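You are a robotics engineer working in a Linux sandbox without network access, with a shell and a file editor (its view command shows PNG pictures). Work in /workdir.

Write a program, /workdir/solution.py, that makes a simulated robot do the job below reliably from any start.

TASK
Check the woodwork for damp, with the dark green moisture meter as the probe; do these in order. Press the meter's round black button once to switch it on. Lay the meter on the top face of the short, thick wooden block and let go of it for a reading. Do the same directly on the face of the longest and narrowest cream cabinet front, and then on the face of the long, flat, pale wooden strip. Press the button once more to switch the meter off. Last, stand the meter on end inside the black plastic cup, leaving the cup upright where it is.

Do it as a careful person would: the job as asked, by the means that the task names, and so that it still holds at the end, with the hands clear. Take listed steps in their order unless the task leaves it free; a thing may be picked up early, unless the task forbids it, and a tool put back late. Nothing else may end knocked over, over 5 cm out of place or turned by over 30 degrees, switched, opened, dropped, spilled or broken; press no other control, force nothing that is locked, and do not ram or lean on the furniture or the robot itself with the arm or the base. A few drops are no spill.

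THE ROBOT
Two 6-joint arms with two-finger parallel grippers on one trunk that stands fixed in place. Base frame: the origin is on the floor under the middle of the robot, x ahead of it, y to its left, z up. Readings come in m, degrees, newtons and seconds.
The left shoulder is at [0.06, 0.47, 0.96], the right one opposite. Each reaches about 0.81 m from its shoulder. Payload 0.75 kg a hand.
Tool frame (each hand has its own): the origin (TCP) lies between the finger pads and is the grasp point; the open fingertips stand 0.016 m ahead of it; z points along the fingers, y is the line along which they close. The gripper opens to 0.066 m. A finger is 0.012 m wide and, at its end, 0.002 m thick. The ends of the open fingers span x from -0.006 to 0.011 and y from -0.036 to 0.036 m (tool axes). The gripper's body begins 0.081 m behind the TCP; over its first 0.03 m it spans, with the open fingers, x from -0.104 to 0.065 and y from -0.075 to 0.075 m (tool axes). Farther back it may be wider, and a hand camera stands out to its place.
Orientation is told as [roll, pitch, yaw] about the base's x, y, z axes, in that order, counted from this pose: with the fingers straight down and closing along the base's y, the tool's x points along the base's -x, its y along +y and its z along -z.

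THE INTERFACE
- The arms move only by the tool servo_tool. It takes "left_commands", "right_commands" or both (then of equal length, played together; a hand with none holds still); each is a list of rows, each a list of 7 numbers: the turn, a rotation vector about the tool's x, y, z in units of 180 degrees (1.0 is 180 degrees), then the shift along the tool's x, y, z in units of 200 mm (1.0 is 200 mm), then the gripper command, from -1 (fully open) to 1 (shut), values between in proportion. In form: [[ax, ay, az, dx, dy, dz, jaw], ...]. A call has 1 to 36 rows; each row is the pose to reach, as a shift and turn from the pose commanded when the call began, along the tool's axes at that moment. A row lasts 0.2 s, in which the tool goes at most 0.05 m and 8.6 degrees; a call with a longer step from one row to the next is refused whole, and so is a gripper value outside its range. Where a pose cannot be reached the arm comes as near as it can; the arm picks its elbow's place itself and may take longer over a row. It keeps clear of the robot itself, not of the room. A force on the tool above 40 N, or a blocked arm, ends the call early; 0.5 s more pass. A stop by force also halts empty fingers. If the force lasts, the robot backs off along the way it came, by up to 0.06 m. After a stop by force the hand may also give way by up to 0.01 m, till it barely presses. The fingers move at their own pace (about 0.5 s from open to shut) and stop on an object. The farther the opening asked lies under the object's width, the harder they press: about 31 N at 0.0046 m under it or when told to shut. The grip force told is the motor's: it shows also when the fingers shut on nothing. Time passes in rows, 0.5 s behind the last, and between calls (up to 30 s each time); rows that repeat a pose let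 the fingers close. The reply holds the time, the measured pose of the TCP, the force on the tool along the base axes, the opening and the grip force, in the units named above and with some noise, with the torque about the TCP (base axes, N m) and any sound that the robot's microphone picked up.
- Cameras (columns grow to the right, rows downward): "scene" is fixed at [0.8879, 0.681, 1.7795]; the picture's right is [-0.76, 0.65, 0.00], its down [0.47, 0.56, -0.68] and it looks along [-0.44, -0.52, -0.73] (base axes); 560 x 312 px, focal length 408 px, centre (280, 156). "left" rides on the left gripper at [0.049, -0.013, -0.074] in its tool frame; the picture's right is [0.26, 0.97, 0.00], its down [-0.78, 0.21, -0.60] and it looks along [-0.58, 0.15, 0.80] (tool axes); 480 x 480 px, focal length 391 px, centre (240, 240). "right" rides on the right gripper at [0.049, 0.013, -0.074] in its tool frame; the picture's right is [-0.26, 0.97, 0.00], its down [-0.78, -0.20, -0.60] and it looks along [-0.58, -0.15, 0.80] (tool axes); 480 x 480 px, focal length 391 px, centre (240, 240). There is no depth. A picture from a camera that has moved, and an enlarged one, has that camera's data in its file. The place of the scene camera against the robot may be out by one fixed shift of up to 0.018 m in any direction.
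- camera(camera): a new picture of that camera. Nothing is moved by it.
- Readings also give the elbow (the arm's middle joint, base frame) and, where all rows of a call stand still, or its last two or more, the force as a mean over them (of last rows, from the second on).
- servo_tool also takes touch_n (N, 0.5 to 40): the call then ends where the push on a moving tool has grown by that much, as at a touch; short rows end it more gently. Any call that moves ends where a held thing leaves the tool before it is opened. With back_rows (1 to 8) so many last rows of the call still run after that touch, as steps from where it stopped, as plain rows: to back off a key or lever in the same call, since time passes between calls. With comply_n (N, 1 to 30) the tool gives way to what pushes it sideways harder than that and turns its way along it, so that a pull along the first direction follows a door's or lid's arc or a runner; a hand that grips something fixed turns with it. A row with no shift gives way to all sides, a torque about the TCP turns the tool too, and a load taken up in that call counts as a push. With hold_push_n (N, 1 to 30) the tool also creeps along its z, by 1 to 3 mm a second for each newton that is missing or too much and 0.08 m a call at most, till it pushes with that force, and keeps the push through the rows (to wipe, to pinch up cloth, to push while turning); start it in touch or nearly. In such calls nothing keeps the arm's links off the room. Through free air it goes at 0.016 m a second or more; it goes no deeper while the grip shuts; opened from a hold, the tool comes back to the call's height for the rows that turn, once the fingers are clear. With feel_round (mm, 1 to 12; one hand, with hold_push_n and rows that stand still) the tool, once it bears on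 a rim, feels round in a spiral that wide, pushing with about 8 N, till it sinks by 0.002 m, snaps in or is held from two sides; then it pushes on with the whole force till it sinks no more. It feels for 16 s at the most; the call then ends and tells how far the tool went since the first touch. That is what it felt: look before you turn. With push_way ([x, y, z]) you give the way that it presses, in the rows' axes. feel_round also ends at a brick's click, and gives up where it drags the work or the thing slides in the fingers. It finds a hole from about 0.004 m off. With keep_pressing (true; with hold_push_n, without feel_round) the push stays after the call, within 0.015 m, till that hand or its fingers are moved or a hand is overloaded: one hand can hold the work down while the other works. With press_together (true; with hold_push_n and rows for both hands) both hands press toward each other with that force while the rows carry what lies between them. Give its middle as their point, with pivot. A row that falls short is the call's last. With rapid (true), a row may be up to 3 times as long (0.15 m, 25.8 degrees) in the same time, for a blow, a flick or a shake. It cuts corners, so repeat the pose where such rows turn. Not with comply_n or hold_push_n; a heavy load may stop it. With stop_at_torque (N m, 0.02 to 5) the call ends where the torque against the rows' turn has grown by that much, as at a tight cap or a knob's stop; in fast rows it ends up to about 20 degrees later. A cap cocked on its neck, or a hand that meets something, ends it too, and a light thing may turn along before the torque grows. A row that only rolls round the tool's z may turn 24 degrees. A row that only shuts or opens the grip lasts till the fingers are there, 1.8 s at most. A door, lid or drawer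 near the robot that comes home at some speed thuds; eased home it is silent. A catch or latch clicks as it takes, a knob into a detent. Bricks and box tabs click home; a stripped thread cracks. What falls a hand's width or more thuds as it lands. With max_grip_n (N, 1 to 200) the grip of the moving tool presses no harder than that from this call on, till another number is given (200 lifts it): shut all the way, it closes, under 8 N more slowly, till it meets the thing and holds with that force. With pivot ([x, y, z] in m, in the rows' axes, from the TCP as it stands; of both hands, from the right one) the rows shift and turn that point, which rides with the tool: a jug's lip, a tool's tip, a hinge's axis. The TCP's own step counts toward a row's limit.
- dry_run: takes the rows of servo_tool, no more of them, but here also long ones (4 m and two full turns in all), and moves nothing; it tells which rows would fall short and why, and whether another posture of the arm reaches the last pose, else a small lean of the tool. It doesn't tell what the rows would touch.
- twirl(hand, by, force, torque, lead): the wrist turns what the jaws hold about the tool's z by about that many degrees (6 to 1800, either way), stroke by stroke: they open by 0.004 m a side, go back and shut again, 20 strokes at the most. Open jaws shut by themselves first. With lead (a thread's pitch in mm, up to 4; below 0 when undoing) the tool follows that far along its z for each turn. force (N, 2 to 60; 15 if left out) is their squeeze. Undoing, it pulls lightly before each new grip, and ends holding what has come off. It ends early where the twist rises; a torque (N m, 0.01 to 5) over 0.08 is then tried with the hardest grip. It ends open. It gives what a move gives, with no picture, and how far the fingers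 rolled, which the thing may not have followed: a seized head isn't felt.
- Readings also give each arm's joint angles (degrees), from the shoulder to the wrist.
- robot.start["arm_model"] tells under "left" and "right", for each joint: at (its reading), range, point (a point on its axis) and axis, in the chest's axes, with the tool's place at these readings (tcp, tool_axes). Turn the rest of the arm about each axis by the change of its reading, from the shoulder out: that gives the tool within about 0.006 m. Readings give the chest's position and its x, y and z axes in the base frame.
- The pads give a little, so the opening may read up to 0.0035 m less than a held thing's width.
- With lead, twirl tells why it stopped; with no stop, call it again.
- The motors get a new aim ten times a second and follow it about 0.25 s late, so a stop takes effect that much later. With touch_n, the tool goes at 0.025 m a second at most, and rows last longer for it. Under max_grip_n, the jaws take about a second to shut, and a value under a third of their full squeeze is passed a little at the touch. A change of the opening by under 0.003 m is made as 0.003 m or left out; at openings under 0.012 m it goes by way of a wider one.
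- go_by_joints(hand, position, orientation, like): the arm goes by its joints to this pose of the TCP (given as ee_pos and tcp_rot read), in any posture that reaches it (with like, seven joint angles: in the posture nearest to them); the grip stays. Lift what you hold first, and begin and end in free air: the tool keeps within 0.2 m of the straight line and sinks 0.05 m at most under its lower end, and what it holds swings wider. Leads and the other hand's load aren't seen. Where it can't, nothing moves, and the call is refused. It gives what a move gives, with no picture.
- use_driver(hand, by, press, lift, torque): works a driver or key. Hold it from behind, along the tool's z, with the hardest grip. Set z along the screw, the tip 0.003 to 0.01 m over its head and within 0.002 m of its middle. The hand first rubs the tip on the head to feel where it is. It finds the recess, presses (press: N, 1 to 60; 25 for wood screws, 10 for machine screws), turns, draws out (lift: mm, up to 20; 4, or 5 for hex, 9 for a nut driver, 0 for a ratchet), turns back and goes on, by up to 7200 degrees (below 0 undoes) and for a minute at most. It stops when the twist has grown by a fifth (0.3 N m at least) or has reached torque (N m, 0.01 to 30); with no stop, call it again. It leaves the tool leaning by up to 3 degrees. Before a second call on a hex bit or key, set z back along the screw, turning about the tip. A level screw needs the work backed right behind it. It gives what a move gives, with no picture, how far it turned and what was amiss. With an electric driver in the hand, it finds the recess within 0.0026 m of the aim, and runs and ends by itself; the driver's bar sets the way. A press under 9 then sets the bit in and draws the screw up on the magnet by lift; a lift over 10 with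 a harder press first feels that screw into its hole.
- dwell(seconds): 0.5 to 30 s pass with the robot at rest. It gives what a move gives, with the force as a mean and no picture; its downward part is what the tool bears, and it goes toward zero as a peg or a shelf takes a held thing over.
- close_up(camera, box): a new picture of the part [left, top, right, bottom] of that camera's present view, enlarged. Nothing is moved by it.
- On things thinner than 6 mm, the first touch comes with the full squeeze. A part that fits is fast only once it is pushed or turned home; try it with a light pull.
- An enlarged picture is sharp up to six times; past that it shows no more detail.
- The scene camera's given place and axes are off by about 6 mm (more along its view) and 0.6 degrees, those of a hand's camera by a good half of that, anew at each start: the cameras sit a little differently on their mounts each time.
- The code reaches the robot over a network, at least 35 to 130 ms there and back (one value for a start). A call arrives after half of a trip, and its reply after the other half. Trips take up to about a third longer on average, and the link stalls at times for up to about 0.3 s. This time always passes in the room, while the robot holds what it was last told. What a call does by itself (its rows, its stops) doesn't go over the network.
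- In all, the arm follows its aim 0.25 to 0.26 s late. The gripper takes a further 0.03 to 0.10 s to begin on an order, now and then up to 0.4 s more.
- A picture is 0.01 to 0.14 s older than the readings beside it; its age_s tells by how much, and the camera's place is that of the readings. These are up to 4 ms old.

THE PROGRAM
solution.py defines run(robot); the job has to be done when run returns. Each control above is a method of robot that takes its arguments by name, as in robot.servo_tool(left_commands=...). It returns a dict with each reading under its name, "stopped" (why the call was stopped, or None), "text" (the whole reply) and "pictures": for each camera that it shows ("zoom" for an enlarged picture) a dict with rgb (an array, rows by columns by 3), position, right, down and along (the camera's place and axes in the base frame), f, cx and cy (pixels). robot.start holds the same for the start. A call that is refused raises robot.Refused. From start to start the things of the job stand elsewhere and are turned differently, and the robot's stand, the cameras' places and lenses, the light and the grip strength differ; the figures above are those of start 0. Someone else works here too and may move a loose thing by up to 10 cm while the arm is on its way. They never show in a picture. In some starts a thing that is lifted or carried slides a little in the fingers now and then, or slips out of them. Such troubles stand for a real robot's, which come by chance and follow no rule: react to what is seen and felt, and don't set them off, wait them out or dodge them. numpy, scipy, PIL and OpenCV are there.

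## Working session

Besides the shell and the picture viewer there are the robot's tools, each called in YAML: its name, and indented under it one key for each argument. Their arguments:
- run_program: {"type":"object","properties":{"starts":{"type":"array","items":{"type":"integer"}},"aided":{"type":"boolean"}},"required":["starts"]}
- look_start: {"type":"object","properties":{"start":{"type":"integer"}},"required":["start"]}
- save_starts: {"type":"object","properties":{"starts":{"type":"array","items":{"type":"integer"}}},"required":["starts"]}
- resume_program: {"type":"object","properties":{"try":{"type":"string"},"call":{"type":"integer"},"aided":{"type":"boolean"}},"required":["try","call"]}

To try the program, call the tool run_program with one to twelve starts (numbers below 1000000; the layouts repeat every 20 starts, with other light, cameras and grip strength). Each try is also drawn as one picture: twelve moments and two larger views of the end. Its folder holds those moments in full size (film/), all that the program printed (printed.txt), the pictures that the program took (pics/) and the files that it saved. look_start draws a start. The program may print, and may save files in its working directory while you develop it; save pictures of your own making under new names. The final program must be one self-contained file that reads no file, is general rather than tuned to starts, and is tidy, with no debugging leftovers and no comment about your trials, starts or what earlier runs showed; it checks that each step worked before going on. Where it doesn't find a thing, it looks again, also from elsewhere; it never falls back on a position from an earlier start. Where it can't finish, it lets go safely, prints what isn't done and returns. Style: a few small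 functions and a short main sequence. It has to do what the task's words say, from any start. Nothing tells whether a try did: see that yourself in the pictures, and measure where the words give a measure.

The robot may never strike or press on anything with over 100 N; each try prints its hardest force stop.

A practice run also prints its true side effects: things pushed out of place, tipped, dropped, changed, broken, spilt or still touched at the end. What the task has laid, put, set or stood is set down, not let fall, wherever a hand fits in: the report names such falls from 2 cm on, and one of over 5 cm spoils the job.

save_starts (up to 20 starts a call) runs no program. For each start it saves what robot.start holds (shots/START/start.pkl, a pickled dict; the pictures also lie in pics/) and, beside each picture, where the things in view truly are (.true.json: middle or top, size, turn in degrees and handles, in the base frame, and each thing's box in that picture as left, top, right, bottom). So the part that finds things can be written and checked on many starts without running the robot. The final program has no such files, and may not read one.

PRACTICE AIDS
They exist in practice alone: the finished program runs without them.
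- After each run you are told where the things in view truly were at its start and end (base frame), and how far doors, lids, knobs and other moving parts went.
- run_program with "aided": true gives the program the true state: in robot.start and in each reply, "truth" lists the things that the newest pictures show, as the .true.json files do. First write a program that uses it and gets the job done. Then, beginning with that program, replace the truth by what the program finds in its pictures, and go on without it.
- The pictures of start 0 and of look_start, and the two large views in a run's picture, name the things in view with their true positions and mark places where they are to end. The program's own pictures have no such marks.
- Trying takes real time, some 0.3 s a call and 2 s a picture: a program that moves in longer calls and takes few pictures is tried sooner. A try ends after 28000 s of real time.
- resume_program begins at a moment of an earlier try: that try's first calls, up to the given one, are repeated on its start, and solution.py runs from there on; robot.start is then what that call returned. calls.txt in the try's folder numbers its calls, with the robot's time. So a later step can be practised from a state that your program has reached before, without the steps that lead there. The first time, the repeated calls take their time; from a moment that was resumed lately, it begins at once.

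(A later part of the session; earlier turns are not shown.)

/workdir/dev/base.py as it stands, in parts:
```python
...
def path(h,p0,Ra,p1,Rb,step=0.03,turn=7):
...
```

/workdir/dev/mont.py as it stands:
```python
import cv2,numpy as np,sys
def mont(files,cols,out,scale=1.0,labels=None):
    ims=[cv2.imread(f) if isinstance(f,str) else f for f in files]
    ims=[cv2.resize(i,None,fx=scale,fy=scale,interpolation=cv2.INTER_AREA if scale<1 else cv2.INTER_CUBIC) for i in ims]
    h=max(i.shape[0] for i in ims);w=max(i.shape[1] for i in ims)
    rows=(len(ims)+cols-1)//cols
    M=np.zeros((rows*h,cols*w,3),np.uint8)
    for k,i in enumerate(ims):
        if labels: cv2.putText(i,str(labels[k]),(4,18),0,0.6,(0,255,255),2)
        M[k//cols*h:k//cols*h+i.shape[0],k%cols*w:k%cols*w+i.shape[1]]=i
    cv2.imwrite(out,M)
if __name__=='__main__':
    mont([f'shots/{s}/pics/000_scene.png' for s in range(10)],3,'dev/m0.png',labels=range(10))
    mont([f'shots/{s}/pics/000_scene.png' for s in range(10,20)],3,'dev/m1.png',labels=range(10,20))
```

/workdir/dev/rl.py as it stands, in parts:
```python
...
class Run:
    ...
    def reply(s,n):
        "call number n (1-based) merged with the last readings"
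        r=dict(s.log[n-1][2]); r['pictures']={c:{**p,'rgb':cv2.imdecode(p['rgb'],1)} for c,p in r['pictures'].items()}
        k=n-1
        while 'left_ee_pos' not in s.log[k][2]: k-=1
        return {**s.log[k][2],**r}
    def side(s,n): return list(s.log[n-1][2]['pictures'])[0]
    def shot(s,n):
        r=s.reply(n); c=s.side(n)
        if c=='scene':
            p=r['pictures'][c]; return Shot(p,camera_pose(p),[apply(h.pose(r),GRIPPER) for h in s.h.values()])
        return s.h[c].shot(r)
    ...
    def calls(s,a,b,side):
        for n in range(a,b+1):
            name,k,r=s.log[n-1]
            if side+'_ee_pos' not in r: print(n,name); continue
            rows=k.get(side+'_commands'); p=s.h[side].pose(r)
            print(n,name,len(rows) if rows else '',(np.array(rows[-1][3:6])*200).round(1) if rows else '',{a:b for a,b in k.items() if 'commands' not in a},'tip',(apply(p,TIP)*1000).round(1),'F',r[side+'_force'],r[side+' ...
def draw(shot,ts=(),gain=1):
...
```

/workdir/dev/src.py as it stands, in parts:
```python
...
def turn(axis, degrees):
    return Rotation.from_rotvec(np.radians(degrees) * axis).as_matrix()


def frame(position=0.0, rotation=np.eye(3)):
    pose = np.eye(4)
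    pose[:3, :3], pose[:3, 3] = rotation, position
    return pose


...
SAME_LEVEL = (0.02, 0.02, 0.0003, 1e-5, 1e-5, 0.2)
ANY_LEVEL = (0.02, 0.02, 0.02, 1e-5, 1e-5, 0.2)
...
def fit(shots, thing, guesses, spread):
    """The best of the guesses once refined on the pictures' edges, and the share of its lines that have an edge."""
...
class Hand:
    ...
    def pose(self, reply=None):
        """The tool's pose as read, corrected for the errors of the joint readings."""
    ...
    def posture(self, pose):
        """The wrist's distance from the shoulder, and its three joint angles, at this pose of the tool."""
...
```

View /workdir/start0/pics/000_scene.png

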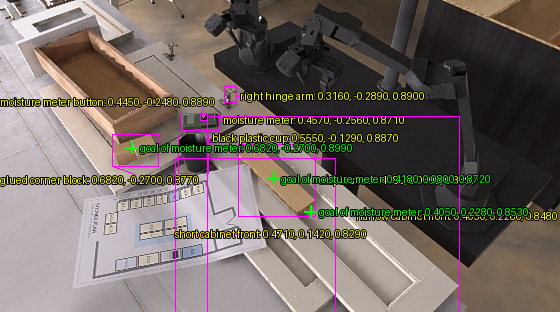

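View /workdir/runs/011_start21/film.png

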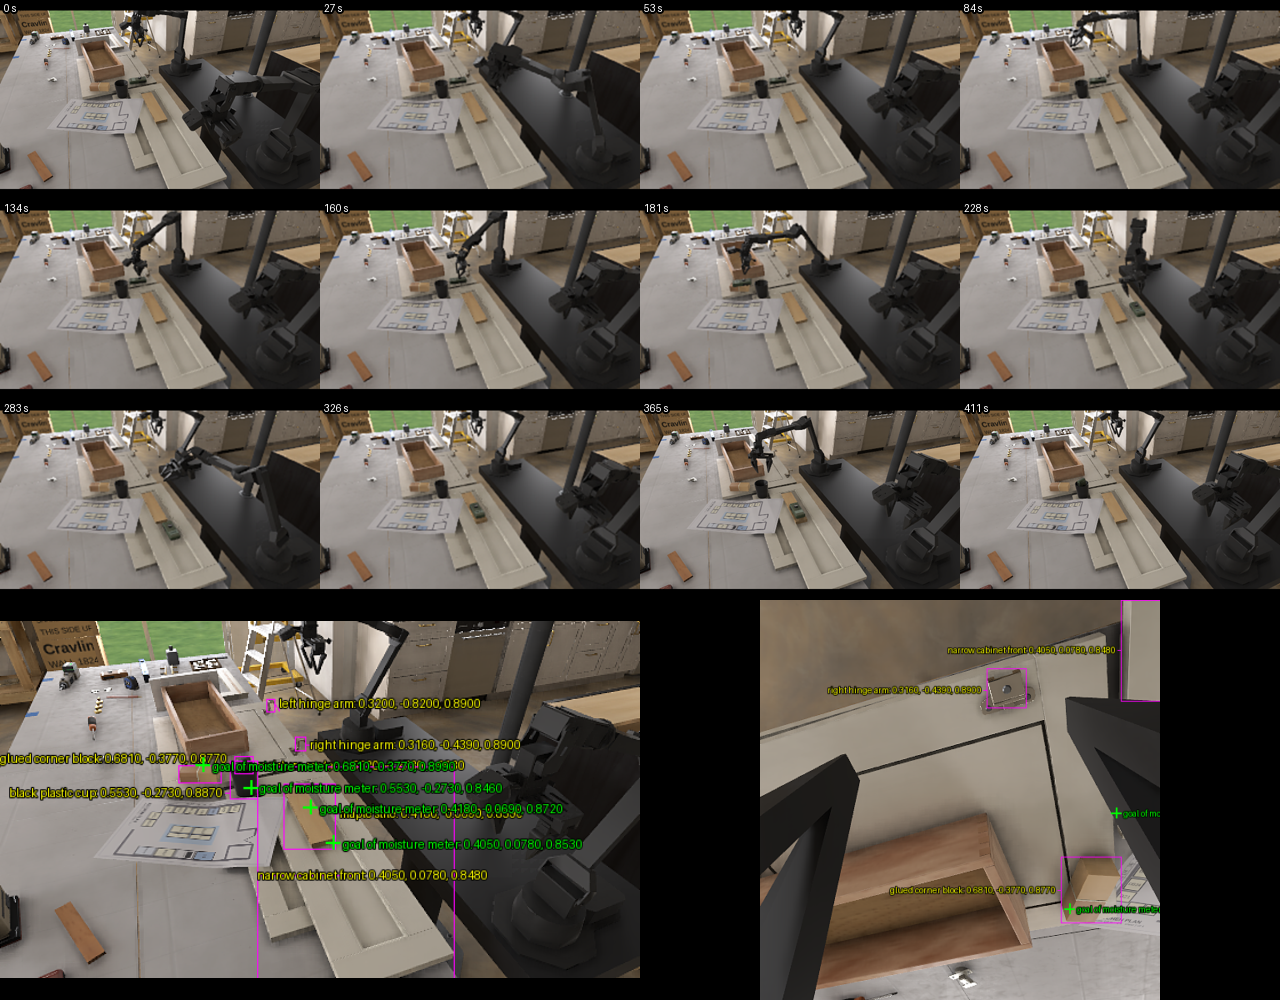

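```bash
cd /workdir; cat > /tmp/a.py <<'E'
import sys; sys.path.insert(0,'dev')
from rl import *
r=Run('011_start23'); r.calls(226,245,'right')
print()
r=Run('011_start21'); n=len(r.log); r.calls(n-28,n,'right')
E
python3 /tmp/a.py | cut -c1-220; cat runs/011_start21/notes.txt | cut -c1-170
```

```text
226 servo_tool 8 [ -80.    -0.2 -114.9] {} tip [470.  -60.2 997.4] F [0.4, 0.9, -9.7] 0.0543  
227 servo_tool 2 [-13.5   5.6 -29. ] {} tip [ 469.3  -64.9 1030.6] F [0.9, 2.1, -9.3] 0.0543  
228 servo_tool 23 [  65.3 -134.9  -72.7] {} tip [ 608.8 -172.5 1086. ] F [-20.1, -22.0, -11.0] 0.0543  
229 servo_tool 2 [-17.6   2.6  18.3] {} tip [ 611.7 -174.9 1063.9] F [-6.8, -7.3, -1.1] 0.0543  
230 camera
231 dwell   {'seconds': 0.5} tip [ 611.7 -175.5 1063.1] F [-5.9, -5.4, -0.3] 0.0543  
232 camera
233 servo_tool 10 [-40.5   1.9  27.4] {'touch_n': 10} tip [ 611.2 -176.2 1054.2] F [-17.4, -16.4, -8.9] 0.0543 stopped in row 3 (right hand): the force on the tool changed by as muc 
234 servo_tool 9 [-33.    0.4  22.7] {'touch_n': 10} tip [ 611.2 -176.  1050.2] F [-0.5, -1.4, -0.6] 0.0543 stopped in row 3 (right hand): the force on the tool changed by as muc 
235 servo_tool 8 [-29.7   0.6  20.5] {'touch_n': 10} tip [ 611.1 -176.  1046.8] F [-16.1, -15.3, -9.2] 0.0543 stopped in row 3 (right hand): the force on the tool changed by as muc 
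236 servo_tool 7 [-26.8   0.4  18.7] {'touch_n': 10} tip [ 611.1 -175.8 1042.3] F [-16.3, -14.6, -8.6] 0.0543 stopped in row 3 (right hand): the force on the tool changed by as muc 
237 servo_tool 6 [-23.    0.6  16.3] {'touch_n': 10} tip [ 610.9 -176.4 1037.8] F [-15.3, -15.0, -8.9] 0.0543 stopped in row 3 (right hand): the force on the tool changed by as muc 
238 servo_tool 2 [ 32.3   1.9 -23.5] {} tip [ 610.7 -178.3 1088.3] F [-20.1, -18.6, -9.7] 0.0543  
239 servo_tool 1 [-9.2 -0.1  4.9] {} tip [ 609.1 -178.3 1074. ] F [6.4, 7.2, 5.0] 0.0543  
240 servo_tool 22 [ -88.4  -11.9 -131. ] {} tip [ 475.2  -75.8 1049.7] F [22.9, 15.5, 6.5] 0.0543  
241 servo_tool 2 [ -8.8   8.5 -17. ] {} tip [ 467.7  -77.2 1068.3] F [0.0, 0.4, -8.7] 0.0543  
242 servo_tool 8 [ 86.    0.9 122.3] {} tip [461.8 -81.4 944.2] F [2.1, 1.0, 4.9] 0.0543  
243 servo_tool 2 [11.5 -3.9 23.2] {} tip [465.3 -78.2 913.3] F [-15.7, -10.3, -2.0] 0.0543  
244 servo_tool 1 [ 3.5 -1.1  6.7] {} tip [466.5 -75.9 907.7] F [-6.4, -4.1, 2.1] 0.0543  
245 servo_tool 7 [16.1  0.1 20.3] {'touch_n': 10} tip [467.7 -75.  889.4] F [-4.2, -2.7, -1.6] 0.0543 stopped in row 7 (right hand): the force on the tool changed by as muc 

211 dwell   {'seconds': 0.5} tip [ 540.6 -257.2 1014.3] F [0.1, 0.3, -8.4] 0.0657  
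212 camera
213 camera
214 servo_tool 24 [147.1 -90.1 126.8] {} tip [424.2 -87.9 984.1] F [10.8, 5.8, 3.6] 0.0657  
215 servo_tool 2 [22.3  4.4 19.9] {} tip [416.3 -90.8 965. ] F [2.0, 2.2, 5.8] 0.0657  
216 dwell   {'seconds': 0.5} tip [416.1 -91.3 964.4] F [1.2, 1.6, 5.7] 0.0657  
217 camera
218 servo_tool 7 [-15.3  -4.8  63.9] {} tip [416.6 -41.9 920.3] F [-12.1, -10.9, 0.2] 0.0657  
219 servo_tool 2 [ 6.8 -4.  10. ] {} tip [419.3 -40.1 908.4] F [-10.6, -9.2, 1.3] 0.0657  
220 servo_tool 6 [15.8 -1.3 19.7] {'touch_n': 15} tip [420.6 -37.7 887.6] F [3.3, 1.5, 6.3] 0.0657  
221 servo_tool 5 [0. 0. 0.] {} tip [420.8 -37.5 887.3] F [4.0, 2.3, 7.2] 0.0546  
222 servo_tool 7 [-69.7  -0.7 -97.6] {} tip [432.  -44.7 976.5] F [-0.6, 1.2, -10.0] 0.0546  
223 servo_tool 2 [-22.1  12.4 -21.8] {} tip [ 426.5  -41.1 1008.9] F [7.1, 4.6, -5.2] 0.0546  
224 servo_tool 1 [-2.   5.6  3.3] {} tip [ 422.1  -35.9 1012.7] F [19.0, 14.4, 2.5] 0.0546  
225 servo_tool 20 [ 159.9 -124.3 -158.5] {} tip [ 551.8 -269.  1073.1] F [2.0, 2.2, 2.8] 0.0546  
226 servo_tool 1 [-8.9  0.6 13.8] {} tip [ 552.6 -273.7 1055.6] F [-15.7, -12.3, -6.3] 0.0546  
227 camera
228 dwell   {'seconds': 0.5} tip [ 552.7 -273.9 1055.4] F [-14.1, -11.8, -5.5] 0.0546  
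229 camera
230 servo_tool 2 [-5.  -2.4  9.7] {} tip [ 556.8 -276.2 1048.5] F [3.9, 3.0, 4.2] 0.0546  
231 servo_tool 11 [-42.7  -0.2  31.2] {'touch_n': 10} tip [ 557.6 -275.3  996.4] F [2.7, 3.1, 4.2] 0.0546  
232 servo_tool 2 [-7.4  0.9  6.9] {} tip [ 556.8 -274.8  985.9] F [2.8, 3.4, 3.8] 0.0546  
233 servo_tool 14 [-41.4   0.4  32.1] {'touch_n': 10} tip [ 555.5 -274.4  937.2] F [1.0, 0.6, 7.5] 0.0546  
234 servo_tool 5 [0. 0. 0.] {} tip [ 556.3 -274.5  938.3] F [-2.3, -2.3, 6.4] 0.0639  
235 servo_tool 10 [  0.   0. -90.] {} tip [ 523.  -214.   987.8] F [-18.0, -19.6, -3.0] 0.0654  
236 dwell   {'seconds': 0.5} tip [ 523.  -213.8  987.9] F [-16.4, -17.8, -3.2] 0.0654  
237 camera
238 servo_tool 19 [188.  363.2 -10. ] {} tip [ 242.8 -484.2 1125.9] F [0.3, 0.0, -7.5] 0.0654  
239 servo_tool 1 [ -0.9  13.6 -11. ] {} tip [ 244.7 -472.7 1136.9] F [0.0, -1.0, -6.4] 0.0654  
[0 0s] == finding the things
[24 42s] cal left 195 [ -8.   6. -15.  22.  61. -10.  -1.   1.   0.]
[24 42s] rec strip [0.84]
[24 42s]     strip q 0.86 at [ 0.408 -0.079  0.859] yaw 89 err [-10.   -8.5   0.1] 0.5 tilt 0
[24 42s]     cabinet front q 0.71 at [0.393 0.069 0.85 ] yaw 89 err [-11.9  -9.4   1.9] 1.1 tilt 0
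[46 89s] cal right 211 [ 36.  -3.   7. -97. -31.   2.  -0.   4.   0.]
[46 89s] rec meter [0.57]
[46 89s]     meter q 0.57 at [ 0.423 -0.377  0.864] yaw 173 err [ 0.1 -0.5 -6.7] -0.3 tilt 0
[46 89s] rec meter [0.14 0.27 0.57 0.48 0.22]
[46 89s]     meter q 0.84 at [ 0.424 -0.379  0.871] yaw 174 err [ 1.5 -2.2 -0.2] 0.6 tilt 0
[46 89s] rec block [0.68]
[46 89s]     block q 0.55 at [ 0.684 -0.378  0.869] yaw 159 err [ 3.5 -0.9 -8.1] 0.3 tilt 0
[46 89s] rec block [0.22 0.37 0.68 0.61 0.27]
[46 89s]     block q 0.98 at [ 0.684 -0.378  0.877] yaw 159 err [ 3.4 -1.3 -0.4] 0.1 tilt 0
[46 89s] rec cup [0.62]
[46 89s]     cup q 0.44 at [ 0.554 -0.283  0.897] yaw 36 err [-0.6 -4.3  9.7] 35.6 tilt 0
[46 89s] rec cup [0.39 0.67 0.62 0.43 0.25]
[46 89s]     cup q 0.85 at [ 0.557 -0.28   0.888] yaw 29 err [ 2.1 -0.7  0.6] 28.9 tilt 0
[46 89s] == switching the meter on
[49 121s] rec meter [0.55]
[49 121s]     meter q 0.72 at [ 0.425 -0.379  0.871] yaw 173 err [ 2.2 -1.6 -0.1] 0.1 tilt 0
[49 121s] display 0.98
[52 128s]     meter q 0.80 at [ 0.425 -0.379  0.871] yaw 173 err [ 2.  -2.2 -0.2] 0.0 tilt 0
[57 137s] heard click
[57 137s] press [-1.   0.1 -3.6] click [-4.3, -0.8, -1.2]
[62 144s] rec meter [0.56]
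[62 144s]     meter q 0.74 at [ 0.423 -0.38   0.871] yaw 173 err [ 2.4 -2.  -0.2] 0.0 tilt 0
[62 144s] display 0.22
[62 144s] == the reading on the block
[64 145s] rec meter [0.57]
[64 145s]     meter q 0.77 at [ 0.423 -0.38   0.871] yaw 173 err [ 2.3 -2.  -0.2] -0.0 tilt 0
[67 151s] rec block [0.78]
[67 151s]     block q 0.99 at [ 0.684 -0.378  0.877] yaw 159 err [ 2.8 -0.9 -0.3] 0.0 tilt 0
[68 151s] plan right block 7.4 lean 20 tip [0.    0.    0.013] posture [ 0.57 -6.23 66.56 18.43]
[71 157s]     meter q 0.90 at [ 0.422 -0.38   0.871] yaw 173 err [ 1.1 -1.8 -0.4] 0.4 tilt 0
[74 161s] pre [-0.8  0.9 -1.2]
[75 163s] at [ 0.2  2.4 -1.4] 1.3
[76 164s] width 0.0546
[81 171s] watch block 0.61 0.61 [ 4. -4.]
[83 173s] hold 0.83 [-2.6  0.1 -0.3] [ 0.1  0.4 -0.2]
[83 173s]     meter q 0.83 at [ 0.673 -0.372  0.938] yaw 174 err [ 3.4 -1.3 -1.9] -0.3 tilt 2
[85 177s] down [-2.5  1.5 -0.3] True [-19.8, -2.7, -4.7]
[90 185s]     meter q 0.91 at [ 0.665 -0.371  0.908] yaw 175 err [ 1.9 -0.8 -0.6] 0.6 tilt 0
[90 185s] laid [-4.8  1.7 -0.4]
[90 185s] == the reading on the cabinet front
[93 190s] rec meter [0.57]
[93 190s]     meter q 0.77 at [ 0.666 -0.371  0.908] yaw 174 err [ 2.9 -1.4 -0.6] 0.5 tilt 0
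[93 190s] plan right cabinet front 68.7 lean 20 tip [0.    0.    0.013] posture [  0.49  12.74  50.43 -36.5 ]
[97 196s]     meter q 0.89 at [ 0.665 -0.371  0.908] yaw 175 err [ 2.3 -1.  -0.8] 1.0 tilt 0
[100 200s] pre [-0.7 -0.5  0.8]
[101 202s] at [1.6 2.  1.5] -2.0
[102 204s] width 0.0546
[111 217s] hold 0.9 [-2.7  0.  -0.8] [-0.2  0.2 -0.3]
[111 217s]     meter q 0.90 at [0.305 0.011 0.893] yaw -91 err [ 0.7 -1.7  0.9] 0.7 tilt 1
[114 222s] down [ 0.3  3.  -0.3] True [0.0, 1.2, -0.5]
[119 230s]     meter q 0.87 at [0.305 0.011 0.872] yaw -91 err [ 0.8 -2.7  1.2] 0.2 tilt 0
[119 230s] laid [ 0.1  1.4 -0.1]
[121 235s] == the reading on its panel
[125 240s] rec meter [0.55]
[125 240s]     meter q 0.77 at [0.292 0.01  0.872] yaw -91 err [-12.5  -4.4   1.3] -0.1 tilt 0
[125 240s] plan left cabinet front 2.4 lean 0 tip [0.    0.    0.013] posture [ 0.48 -0.   66.41 46.62]
[128 245s]     meter q 0.70 at [0.292 0.011 0.872] yaw -90 err [-12.1  -3.3   1.2] 0.8 tilt 0
[130 248s] pre [-1.3  0.5 -1.8]
[133 252s] at [-0.5  0.8 -1.5] 1.5
[134 253s] width 0.0546
[141 260s] hold 0.9 [-0.9  0.2 -2.4] [-0.3  0.2 -0.1]
[141 260s]     meter q 0.90 at [0.396 0.149 0.893] yaw -91 err [-9.2 -3.2 -0.1] 0.8 tilt 1
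[145 266s] down [ 0.4 -1.6 -2.2] True [4.3, -4.3, 1.1]
[150 274s]     meter q 0.73 at [0.392 0.148 0.864] yaw -90 err [-10.1  -3.4   1.2] 0.6 tilt 0
[150 274s] laid [-2.4 -0.9 -0.2]
[150 274s] == the reading on the strip
[153 278s] rec meter [0.57]
[153 278s]     meter q 0.65 at [0.392 0.147 0.864] yaw -89 err [-9.6 -4.3  1.2] 1.5 tilt 0
[153 278s] rec meter [0.41 0.56 0.57 0.52 0.4 ]
[153 278s]     meter q 0.83 at [0.393 0.148 0.856] yaw -90 err [-8.9 -3.1 -6.9] 1.4 tilt 0
[156 283s] rec strip [0.74]
[156 283s]     strip q 0.80 at [ 0.407 -0.078  0.859] yaw 90 err [-11.1  -7.8   0.2] 1.2 tilt 0
[157 283s] plan left strip 60.6 lean 20 tip [0.    0.    0.013] posture [  0.55 -14.49  62.48  45.52]
[161 290s]     meter q 0.65 at [0.394 0.14  0.856] yaw -88 err [ -8.1 -10.7  -6.7] 2.6 tilt 0
[168 297s] pre [ 3.1 -2.4  3.5]
[170 300s] at [-1.9  0.8 -0.7] 1.3
[171 302s] width 0.0546
[176 307s] watch strip 0.64 0.64 [0. 0.]
[178 308s] hold 0.86 [-6.8  0.2  6.3] [-0.6 -1.1 -1.2]
[178 308s]     meter q 0.86 at [0.408 0.003 0.915] yaw -91 err [-9.9 -3.3 -0.2] 1.0 tilt 1
[180 313s] down [ 3.4 -4.1 -0.1] True [-9.6, 12.7, -3.3]
[185 321s]     meter q 0.84 at [ 0.41  -0.008  0.881] yaw -89 err [-10.4  -4.5  -0.5] 0.5 tilt 0
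[185 321s] laid [ 3.  -4.7 -0.2]
[187 326s] == switching the meter off
[191 333s] rec meter [0.62]
[191 333s]     meter q 0.78 at [ 0.422 -0.005  0.881] yaw -90 err [ 1.6 -1.8 -0.8] -0.2 tilt 0
[191 333s] display 0.23
[194 338s]     meter q 0.82 at [ 0.421 -0.005  0.881] yaw -90 err [ 0.8 -2.4 -0.7] 0.0 tilt 0
[200 349s] heard click
[200 349s] press [-0.2  0.8 -1. ] click [-6.4, -7.3, -3.3]
[206 358s] rec meter [0.64]
[206 358s]     meter q 0.76 at [ 0.421 -0.005  0.881] yaw -90 err [ 1.7 -1.2 -0.9] 0.2 tilt 0
[206 358s] display 0.97
[206 358s] == standing the meter in the cup
[208 360s] rec meter [0.65]
[208 360s]     meter q 0.79 at [ 0.421 -0.005  0.881] yaw -90 err [ 1.6 -0.9 -1.1] 0.2 tilt 0
[212 365s] rec cup [0.78]
[212 365s]     cup q 0.79 at [ 0.557 -0.28   0.888] yaw -160 err [ 2.3 -0.6  0.9] 20.3 tilt 0
[213 365s] plan right cup 31.1 lean 35 tip [ 0.038 -0.     0.013] posture [  0.54 -53.75  89.08 -71.45]
[217 373s]     meter q 0.77 at [ 0.42  -0.004  0.881] yaw -90 err [ 1.4  0.2 -0.8] 0.3 tilt 0
[219 376s] pre [-1.5  1.2  0.8]
[220 378s] at [-6.9 -0.  -2.9] 6.4
[221 380s] width 0.0546
[227 389s] watch cup 0.69 0.69 [ 0. -8.]
[229 391s] hold 0.84 [2.4 0.1 3. ] [-0.1  0.3 -0.1]
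[229 391s]     meter q 0.84 at [ 0.554 -0.277  1.024] yaw 18 err [ 3.  -1.8  1.1] -11.8 tilt 90
[229 391s]     cup q 0.92 at [ 0.559 -0.28   0.888] yaw -161 err [ 3.9 -0.8  0.9] 19.2 tilt 0
[233 400s] down [-2.   2.5  1.5] False [1.0, 0.6, 7.5]
[237 406s]     meter q 0.37 at [ 0.556 -0.276  0.905] yaw 122 err [ 4.1 -3.   1.7] -0.2 tilt 90
[237 406s]     cup q 0.84 at [ 0.553 -0.273  0.888] yaw -164 err [0.4 0.2 1. ] 15.5 tilt 0
[237 406s] cup True
[239 411s] cpu 55
```

```bash
cd /workdir; nproc; cat > dev/t17.py <<'E'
import sys; sys.path.insert(0,'dev')
from rl import *
import re
cur2.note=lambda *a:None
for name in sys.argv[1:]:
    r=Run(name); m=r.b.meter
    L=open(f'runs/{name}/notes.txt').read().splitlines(); seen=set()
    for l in L:
        g=re.match(r'\[(\d+) \d+s\]\s+meter q ([\d.]+) at \[(.*?)\] yaw (-?\d+) err \[(.*?)\].* tilt (\d+)',l)
        if not g: continue
        n=int(g[1])
        if n in seen or r.log[n-1][0]!='camera' or r.side(n)=='scene' or int(g[6])>3: continue
        seen.add(n); rep_=r.reply(n); side=r.side(n)
        if rep_[side+'_gripper_width']<0.06: continue
        sh=r.shot(n); at=np.array(g[3].split(),float); err=np.array(g[5].split(),float)/1000
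        p=frame(at-0.013*Z,turn(Z,float(g[4]))); eye=sh.pose[:3,3]; ray=(at-eye)/(at-eye)[2]
        p=frame(-ray*err[2])@p
        out=[]
        for dz in (-0.008,0,0.008):
            q,s=fit([sh],m,[frame(ray*dz)@p],ANY_LEVEL); out.append(f"{(q-p)[2,3]*1000:5.1f} q{s:.2f}")
        q,s=fit([sh],m,[p],SAME_LEVEL)
        print(name,n,side[0],f"d {norm(at-eye):.2f} z {p[2,3]:.3f}",' | '.join(out),f'true-level q{s:.2f}')
E
for r in 011_start21 011_start23 011_start0 011_start35; do python3 dev/t17.py $r > /tmp/$r.txt & done; wait; cat /tmp/011_start21.txt /tmp/011_start23.txt | cut -c5-
```

```text
2
start21 46 r d 0.41 z 0.858  -2.8 q0.72 |   0.9 q0.74 |   2.4 q0.65 true-level q0.76
start21 49 r d 0.23 z 0.858   0.2 q0.70 |   0.7 q0.68 |   1.0 q0.67 true-level q0.71
start21 52 r d 0.21 z 0.858  -1.8 q0.86 |  -1.8 q0.85 |  -1.8 q0.85 true-level q0.81
start21 62 r d 0.25 z 0.858   0.3 q0.73 |  -0.4 q0.74 |  -0.6 q0.73 true-level q0.76
start21 64 r d 0.25 z 0.858   0.1 q0.77 |   0.6 q0.73 |   0.7 q0.72 true-level q0.76
start21 71 r d 0.19 z 0.858  -2.3 q0.86 |  -2.3 q0.87 |  -2.2 q0.90 true-level q0.87
start21 90 r d 0.17 z 0.896  -1.5 q0.87 |  -1.5 q0.91 |  -1.5 q0.91 true-level q0.90
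start21 93 r d 0.24 z 0.896   0.8 q0.78 |   1.3 q0.78 |   1.5 q0.76 true-level q0.79
start21 97 r d 0.19 z 0.896  -2.0 q0.89 |  -2.0 q0.89 |  -2.0 q0.89 true-level q0.87
start21 119 r d 0.17 z 0.858   2.9 q0.80 |   3.1 q0.83 |   2.2 q0.80 true-level q0.88
start21 125 l d 0.25 z 0.858  -4.9 q0.77 |  -4.5 q0.79 |  -4.1 q0.80 true-level q0.75
start21 128 l d 0.17 z 0.858  -5.1 q0.77 |  -5.1 q0.78 |  -4.7 q0.77 true-level q0.68
start21 150 l d 0.18 z 0.850  -2.8 q0.82 |   0.2 q0.74 |   0.7 q0.75 true-level q0.74
start21 153 l d 0.27 z 0.850  -6.8 q0.83 |  -6.4 q0.79 |  -2.8 q0.70 true-level q0.68
start21 161 l d 0.18 z 0.850   0.5 q0.84 |   0.4 q0.85 |   0.5 q0.83 true-level q0.87
start21 185 l d 0.17 z 0.868  -1.5 q0.90 |  -1.5 q0.90 |  -1.4 q0.91 true-level q0.86
start21 191 r d 0.24 z 0.869  -3.0 q0.83 |   1.6 q0.76 |   2.0 q0.76 true-level q0.74
start21 194 r d 0.21 z 0.869   0.1 q0.82 |   0.1 q0.82 |   0.1 q0.82 true-level q0.81
start21 206 r d 0.25 z 0.869  -2.9 q0.89 |   1.6 q0.79 |   1.8 q0.77 true-level q0.76
start21 208 r d 0.25 z 0.869  -3.2 q0.89 |   1.3 q0.80 |   1.6 q0.78 true-level q0.79
start21 217 r d 0.22 z 0.869   1.3 q0.83 |   1.3 q0.83 |   1.4 q0.82 true-level q0.84
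start23 46 r d 0.39 z 0.858  -0.8 q0.85 |   2.2 q0.78 |   5.1 q0.76 true-level q0.87
start23 49 r d 0.23 z 0.858  -2.3 q0.74 |   0.8 q0.77 |   3.1 q0.68 true-level q0.77
start23 52 r d 0.22 z 0.858  -2.6 q0.84 |  -2.6 q0.82 |  -2.6 q0.82 true-level q0.79
start23 61 r d 0.26 z 0.858   1.9 q0.77 |   2.1 q0.76 |   2.2 q0.76 true-level q0.76
start23 63 r d 0.26 z 0.858   2.1 q0.76 |   2.1 q0.76 |   2.1 q0.76 true-level q0.77
start23 71 r d 0.20 z 0.858  -2.0 q0.72 |  -0.3 q0.78 |  -0.3 q0.79 true-level q0.76
start23 96 r d 0.19 z 0.896  -1.5 q0.70 |  -1.4 q0.72 |  -1.4 q0.73 true-level q0.67
start23 100 r d 0.25 z 0.896   0.8 q0.74 |   2.1 q0.75 |   2.2 q0.75 true-level q0.75
start23 103 r d 0.20 z 0.896  -1.0 q0.73 |  -1.0 q0.73 |  -0.9 q0.76 true-level q0.72
start23 123 r d 0.16 z 0.859  -2.9 q0.50 |   4.1 q0.43 |   4.3 q0.47 true-level q0.46
start23 126 r d 0.26 z 0.858  -3.0 q0.91 |  -2.4 q0.91 |   2.2 q0.81 true-level q0.83
start23 131 l d 0.23 z 0.858  -2.7 q0.79 |  -2.7 q0.79 |  -2.3 q0.78 true-level q0.81
start23 134 l d 0.19 z 0.858   2.2 q0.82 |   2.3 q0.83 |   2.2 q0.83 true-level q0.81
start23 155 l d 0.17 z 0.850   1.9 q0.88 |   1.9 q0.89 |   2.0 q0.91 true-level q0.89
start23 158 l d 0.25 z 0.850  -5.9 q0.82 |  -5.9 q0.82 |  -0.3 q0.69 true-level q0.71
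start23 167 l d 0.17 z 0.850   0.7 q0.86 |   0.7 q0.88 |   0.7 q0.89 true-level q0.89
start23 192 l d 0.17 z 0.869   1.8 q0.62 |   4.7 q0.66 |   4.8 q0.73 true-level q0.65
start23 197 r d 0.25 z 0.869  -4.0 q0.86 |  -4.0 q0.85 |  -3.9 q0.86 true-level q0.75
start23 200 r d 0.19 z 0.869   2.4 q0.79 |   2.3 q0.80 |   2.4 q0.83 true-level q0.77
start23 210 r d 0.24 z 0.869  -4.0 q0.80 |  -3.1 q0.86 |  -2.4 q0.88 true-level q0.81
start23 213 r d 0.25 z 0.869  -4.0 q0.89 |  -4.0 q0.91 |   0.1 q0.77 true-level q0.78
start23 220 r d 0.20 z 0.869  -1.4 q0.79 |  -0.5 q0.80 |   0.7 q0.76 true-level q0.74
start23 252 r d 0.27 z 0.869  -5.6 q0.86 |  -2.1 q0.74 |   6.3 q0.71 true-level q0.74
start23 259 r d 0.20 z 0.869  -0.5 q0.83 |  -0.1 q0.76 |   0.9 q0.75 true-level q0.82
start23 291 r d 0.27 z 0.869   1.6 q0.76 |   1.7 q0.77 |   1.7 q0.77 true-level q0.75
start23 298 r d 0.20 z 0.869  -1.6 q0.85 |  -1.1 q0.77 |   0.4 q0.78 true-level q0.78
start23 303 r d 0.27 z 0.869   4.2 q0.70 |   4.2 q0.71 |   7.2 q0.78 true-level q0.69
start23 310 r d 0.21 z 0.869  -0.1 q0.77 |   0.1 q0.82 |   0.2 q0.81 true-level q0.81
start23 348 r d 0.27 z 0.869  -0.2 q0.77 |  -0.2 q0.77 |   0.3 q0.73 true-level q0.76
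start23 355 r d 0.21 z 0.869  -1.7 q0.86 |  -0.1 q0.81 |  -0.1 q0.80 true-level q0.80
```

```bash
cd /workdir; cut -c1-150 runs/011_start35/notes.txt | head -30; cat > /tmp/a.py <<'E'
import sys; sys.path.insert(0,'dev')
from rl import *
r=Run('011_start35')
for n in range(3,30):
    name,k,o=r.log[n-1]
    if name=='servo_tool' and 'left_commands' in k:
        p=r.h['left'].pose(o); print(n,len(k['left_commands']),(np.array(k['left_commands'][-1][:6])*[180,180,180,200,200,200]).round(),o['left_joint angles'],np.round(r.h['left'].posture(p),2), o['text'][:0])
print([ (j['range']) for j in r.start['arm_model']['left']] if isinstance(r.start['arm_model']['left'],list) else r.start['arm_model']['left']['range'])
print(r.log[14][2]['text'])
E
python3 /tmp/a.py | cut -c1-260
```

```text
[0 0s] == finding the things
[30 47s] MISHAP the hand does not get to its place
[58 98s] cal left 269 [-15.  -0.   3.  40.  -3.  83.   2.  -1.  -0.]
[58 98s] rec strip [0.84]
[58 98s]     strip q 0.77 at [0.419 0.077 0.857] yaw 89 err [ 1.1 -4.4 -1.6] -0.1 tilt 0
[58 98s]     cabinet front q 0.77 at [0.405 0.223 0.846] yaw 89 err [ 0.4 -4.9 -2.4] 0.6 tilt 0
[80 141s] cal right 202 [ -8.   0.   2.  21.  -4. -10.  -0.   3.  -0.]
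[80 141s] rec meter [0.53]
[80 141s]     meter q 0.59 at [ 0.41  -0.254  0.864] yaw -156 err [-3.1  4.3 -7. ] -3.2 tilt 0
[80 141s] rec meter [0.23 0.33 0.53 0.42 0.21]
[80 141s]     meter q 0.81 at [ 0.412 -0.255  0.87 ] yaw -154 err [-1.3  3.1 -1.4] -1.4 tilt 0
[80 141s] rec block [0.56]
[80 141s]     block q 0.61 at [ 0.708 -0.207  0.869] yaw -174 err [ 5.4  2.5 -7.7] 0.2 tilt 0
[80 141s] rec block [0.22 0.32 0.56 0.46 0.26]
[80 141s]     block q 0.97 at [ 0.705 -0.21   0.875] yaw 6 err [ 2.4  0.4 -2. ] -0.4 tilt 0
[80 141s] rec cup [0.56]
[80 141s]     cup q 0.41 at [ 0.55  -0.134  0.897] yaw 179 err [-5.2 -5.7 10.3] -1.2 tilt 0
[80 141s] rec cup [0.38 0.61 0.56 0.38 0.22]
[80 141s]     cup q 0.85 at [ 0.557 -0.126  0.887] yaw -165 err [ 1.8  1.8 -0.3] 15.0 tilt 0
[80 141s] == switching the meter on
[83 173s] rec meter [0.56]
[83 173s]     meter q 0.73 at [ 0.413 -0.256  0.87 ] yaw -154 err [-0.2  1.6 -1.3] -0.8 tilt 0
[83 173s] display 0.98
[86 180s]     meter q 0.83 at [ 0.412 -0.257  0.87 ] yaw -153 err [-0.9  1.1 -1.3] 0.0 tilt 0
[90 188s] heard click
[90 188s] press [ 1.1 -0.6 -3.2] click [-3.9, -3.7, -0.3]
[95 195s] rec meter [0.57]
[95 195s]     meter q 0.77 at [ 0.411 -0.258  0.87 ] yaw -154 err [-0.8  1.1 -1.3] -0.7 tilt 0
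[95 195s] display 0.24
[95 195s] == the reading on the block
4 17 [  35.   23. -104. -210. -383.    5.] [36.8, 19.8, 0.0, 53.9, 19.6, 75.3, 144.7] [   0.56  -21.89   75.31 -149.45] 
7 7 [   8.   27.  -33. -152.  -17.  -50.] [18.8, -12.0, 0.0, 117.2, 61.2, 35.7, 125.9] [   0.36  -63.37   35.63 -130.69] 
10 17 [-26. -44. 102. -46. 277. 101.] [68.6, 25.3, 0.0, 49.2, -6.6, 88.0, 107.9] [   0.57    4.34   87.85 -112.78] 
13 10 [  10.   35.   57. -198.  133.  -38.] [25.6, 5.1, 0.0, 84.2, 33.7, 96.9, 3.0] [  0.49 -36.    96.73  -7.86] 
16 23 [ -68.   55.  123. -101.  -92.  -20.] [60.3, 24.1, 0.0, 46.5, -37.1, 98.8, -111.3] [  0.58  34.82  98.75 106.62] 
19 15 [ -30.   41.   82. -155.   -5.  -49.] [80.0, -7.1, 0.0, 112.9, -64.4, 43.4, -148.5] [  0.38  62.16  43.3  143.7 ] 
22 14 [ -16.  -29.  -85. -173. -222.  104.] [48.4, -9.7, 0.0, 107.1, -7.5, 33.9, -175.8] [  0.41   5.05  33.81 171.22] 
23 23 [-11.   4. 160.   7. -80.  20.] [48.7, -9.7, 0.0, 107.0, -9.0, 34.1, -175.1] [  0.41   6.91  33.98 170.09] 
24 22 [ 11.   1. 153. -35.  70.  13.] [49.7, -9.7, 0.0, 107.0, -11.8, 33.9, -175.1] [  0.41   9.59  33.83 170.25] 
25 23 [-11.   5. 158.   1. -80.  22.] [50.0, -9.7, 0.0, 107.1, -13.0, 33.7, -175.1] [  0.41  10.6   33.55 170.51] 
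26 22 [ 12.   0. 151. -32.  71.  14.] [51.2, -9.6, 0.0, 107.6, -15.9, 33.4, -175.0] [  0.4   13.66  33.28 170.16] 
27 22 [-11.   6. 152.  -5. -80.  23.] [51.6, -9.6, 0.0, 107.7, -17.0, 33.5, -174.9] [  0.4   14.87  33.4  170.1 ] 
28 22 [ 13.  -0. 152. -35.  74.  14.] [52.6, -9.6, 0.0, 108.1, -19.8, 33.4, -175.0] [  0.4   17.44  33.34 170.34] 
29 22 [-11.   7. 150. -10. -81.  24.] [52.8, -9.6, 0.0, 108.3, -20.7, 33.0, -175.2] [  0.4   18.33  32.91 170.52] 
[[-175.0, 175.0], [-104.0, 70.0], [0.0, 0.0], [2.0, 178.0], [-175.0, 175.0], [-105.0, 126.0], [-175.0, 175.0]]
taken
```

```bash
cd /workdir; cat > /tmp/a.py <<'E'
import sys; sys.path.insert(0,'dev')
from rl import *
r=Run('011_start35')
for n in (22,23): print(r.log[n-1][2]['text'][:900]); print()
h=r.h['left']; h.errors*=0
p=h.pose(r.log[18][2])
for row in r.log[21][1]['left_commands']:
    q=p@frame(np.array(row[3:6])*.2,Rotation.from_rotvec(np.array(row[:3])*np.pi).as_matrix()); print(np.round(h.posture(q),2))
import collections
c=collections.Counter()
for nm in ('011_start0','011_start21','011_start23','011_start35'):
    for name,k,o in Run(nm).log:
        if name=='servo_tool':
            import re
            for l in o['text'].splitlines():
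                if not re.match(r'(t|left_\w+|right_\w+|left_joint|right_joint|chest).*:',l): c[re.sub(r'[-\d.]+','#',l)[:200]]+=1
for k,v in c.most_common(20): print(v,k)
E
python3 /tmp/a.py | cut -c1-400
```

```text
t: 40.9
left_ee_pos: [0.373, 0.1386, 1.0962]
left_tcp_rot: [-6.4, 48.7, 128.5]
left_force: [-9.4, 9.0, -7.7]
left_moment: [-0.2, -0.3, -0.04]
left_gripper_width: 0.0659
left_grip_force: 0.0
left_joint angles: [48.4, -9.7, 0.0, 107.1, -7.5, 33.9, -175.8]
left_elbow: [0.0651, 0.4642, 1.2659]
left hand out of reach, approached as far as the arm can: row 7 (row 7: joint 6 at its end (1 is at the shoulder); short by 0.011 m and 3.0 degrees)
right_ee_pos: [0.2485, -0.4705, 1.1471]
right_tcp_rot: [0.5, 0.2, -0.4]
right_force: [2.9, 1.2, 0.5]
right_moment: [-0.01, -0.03, -0.04]
right_gripper_width: 0.0659
right_grip_force: 0.1
right_joint angles: [-0.6, -29.3, 0.0, 100.6, 0.5, 108.9, -0.2]
right_elbow: [-0.0349, -0.469, 1.251]
left joints allow a turn about the tool's z of: [0.0, -350.0]
chest position: [-0.0001, 0.0001, 0.96]
chest axes: [[1.0, 0.0, 0.0], [0.0, 1.0, 0.0], [0.0, 0.0, 1.0]]

t: 41.7
left_ee_pos: [0.3739, 0.1395, 1.0965]
left_tcp_rot: [-7.9, 48.6, 127.6]
left_force: [-6.2, 10.2, -6.1]
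left_moment: [-0.34, -0.16, -0.07]
left_gripper_width: 0.0659
left_grip_force: 0.0
left_joint angles: [48.7, -9.7, 0.0, 107.0, -9.0, 34.1, -175.1]
left_elbow: [0.0651, 0.4642, 1.2659]
left hand out of reach, approached as far as the arm can: row 1 (row 1: joint 6 at its end (1 is at the shoulder); short by 0.004 m and 6.0 degrees)
right_ee_pos: [0.2485, -0.4705, 1.1471]
right_tcp_rot: [0.5, 0.2, -0.4]
right_force: [2.8, 0.5, 1.7]
right_moment: [0.0, -0.01, -0.04]
right_gripper_width: 0.0659
right_grip_force: 0.0
right_joint angles: [-0.6, -29.3, 0.0, 100.6, 0.5, 108.9, -0.2]
right_elbow: [-0.0349, -0.469, 1.251]
left joints allow a turn about the tool's z of: [0.0, -350.0]
chest position: [-0.0001, 0.0001, 0.96]
chest axes: [[1.0, 0.0, 0.0], [0.0, 1.0, 0.0], [0.0, 0.0, 1.0]]

[  0.38  58.93  39.71 149.29]
[  0.38  52.    36.45 151.64]
[  0.38  43.59  33.93 155.52]
[  0.39  33.97  32.44 160.64]
[  0.39  23.8   32.13 166.29]
[  0.4   14.02  33.06 171.54]
[  0.41   5.42  35.07 175.58]
[  0.42  -1.65  37.94 178.03]
[  0.44  -7.17  41.45 178.88]
[  0.45 -11.34  45.4  178.29]
[  0.46 -14.41  49.67 176.51]
[  0.48 -16.63  54.2  173.76]
[  0.5  -18.19  58.97 170.22]
[  0.51 -19.26  64.   166.03]
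454 right joints allow a turn about the tool's z of: [#, #]
199 left joints allow a turn about the tool's z of: [#, #]
120 stops so far: #, the hardest at # N
46 stopped in row # (right hand): the force on the tool changed by as much as was asked; the commanded pose now lies on the row's line, as far along as the tool got
12 left hand out of reach, approached as far as the arm can: row # (row #: joint # at its end (# is at the shoulder); short by # m and # degrees)
7 heard: click
7 stopped in row # (left hand): the force on the tool changed by as much as was asked; the commanded pose now lies on the row's line, as far along as the tool got
1 stopped in row # (left hand): the held thing left the tool; the commanded pose is now the measured one
1 stopped in row # (left hand): the force on the tool passed its limit at # N (the readings are from after the stop); the commanded pose is now the measured one
1 stopped in row # (right hand): the held thing left the tool; the commanded pose is now the measured one
```

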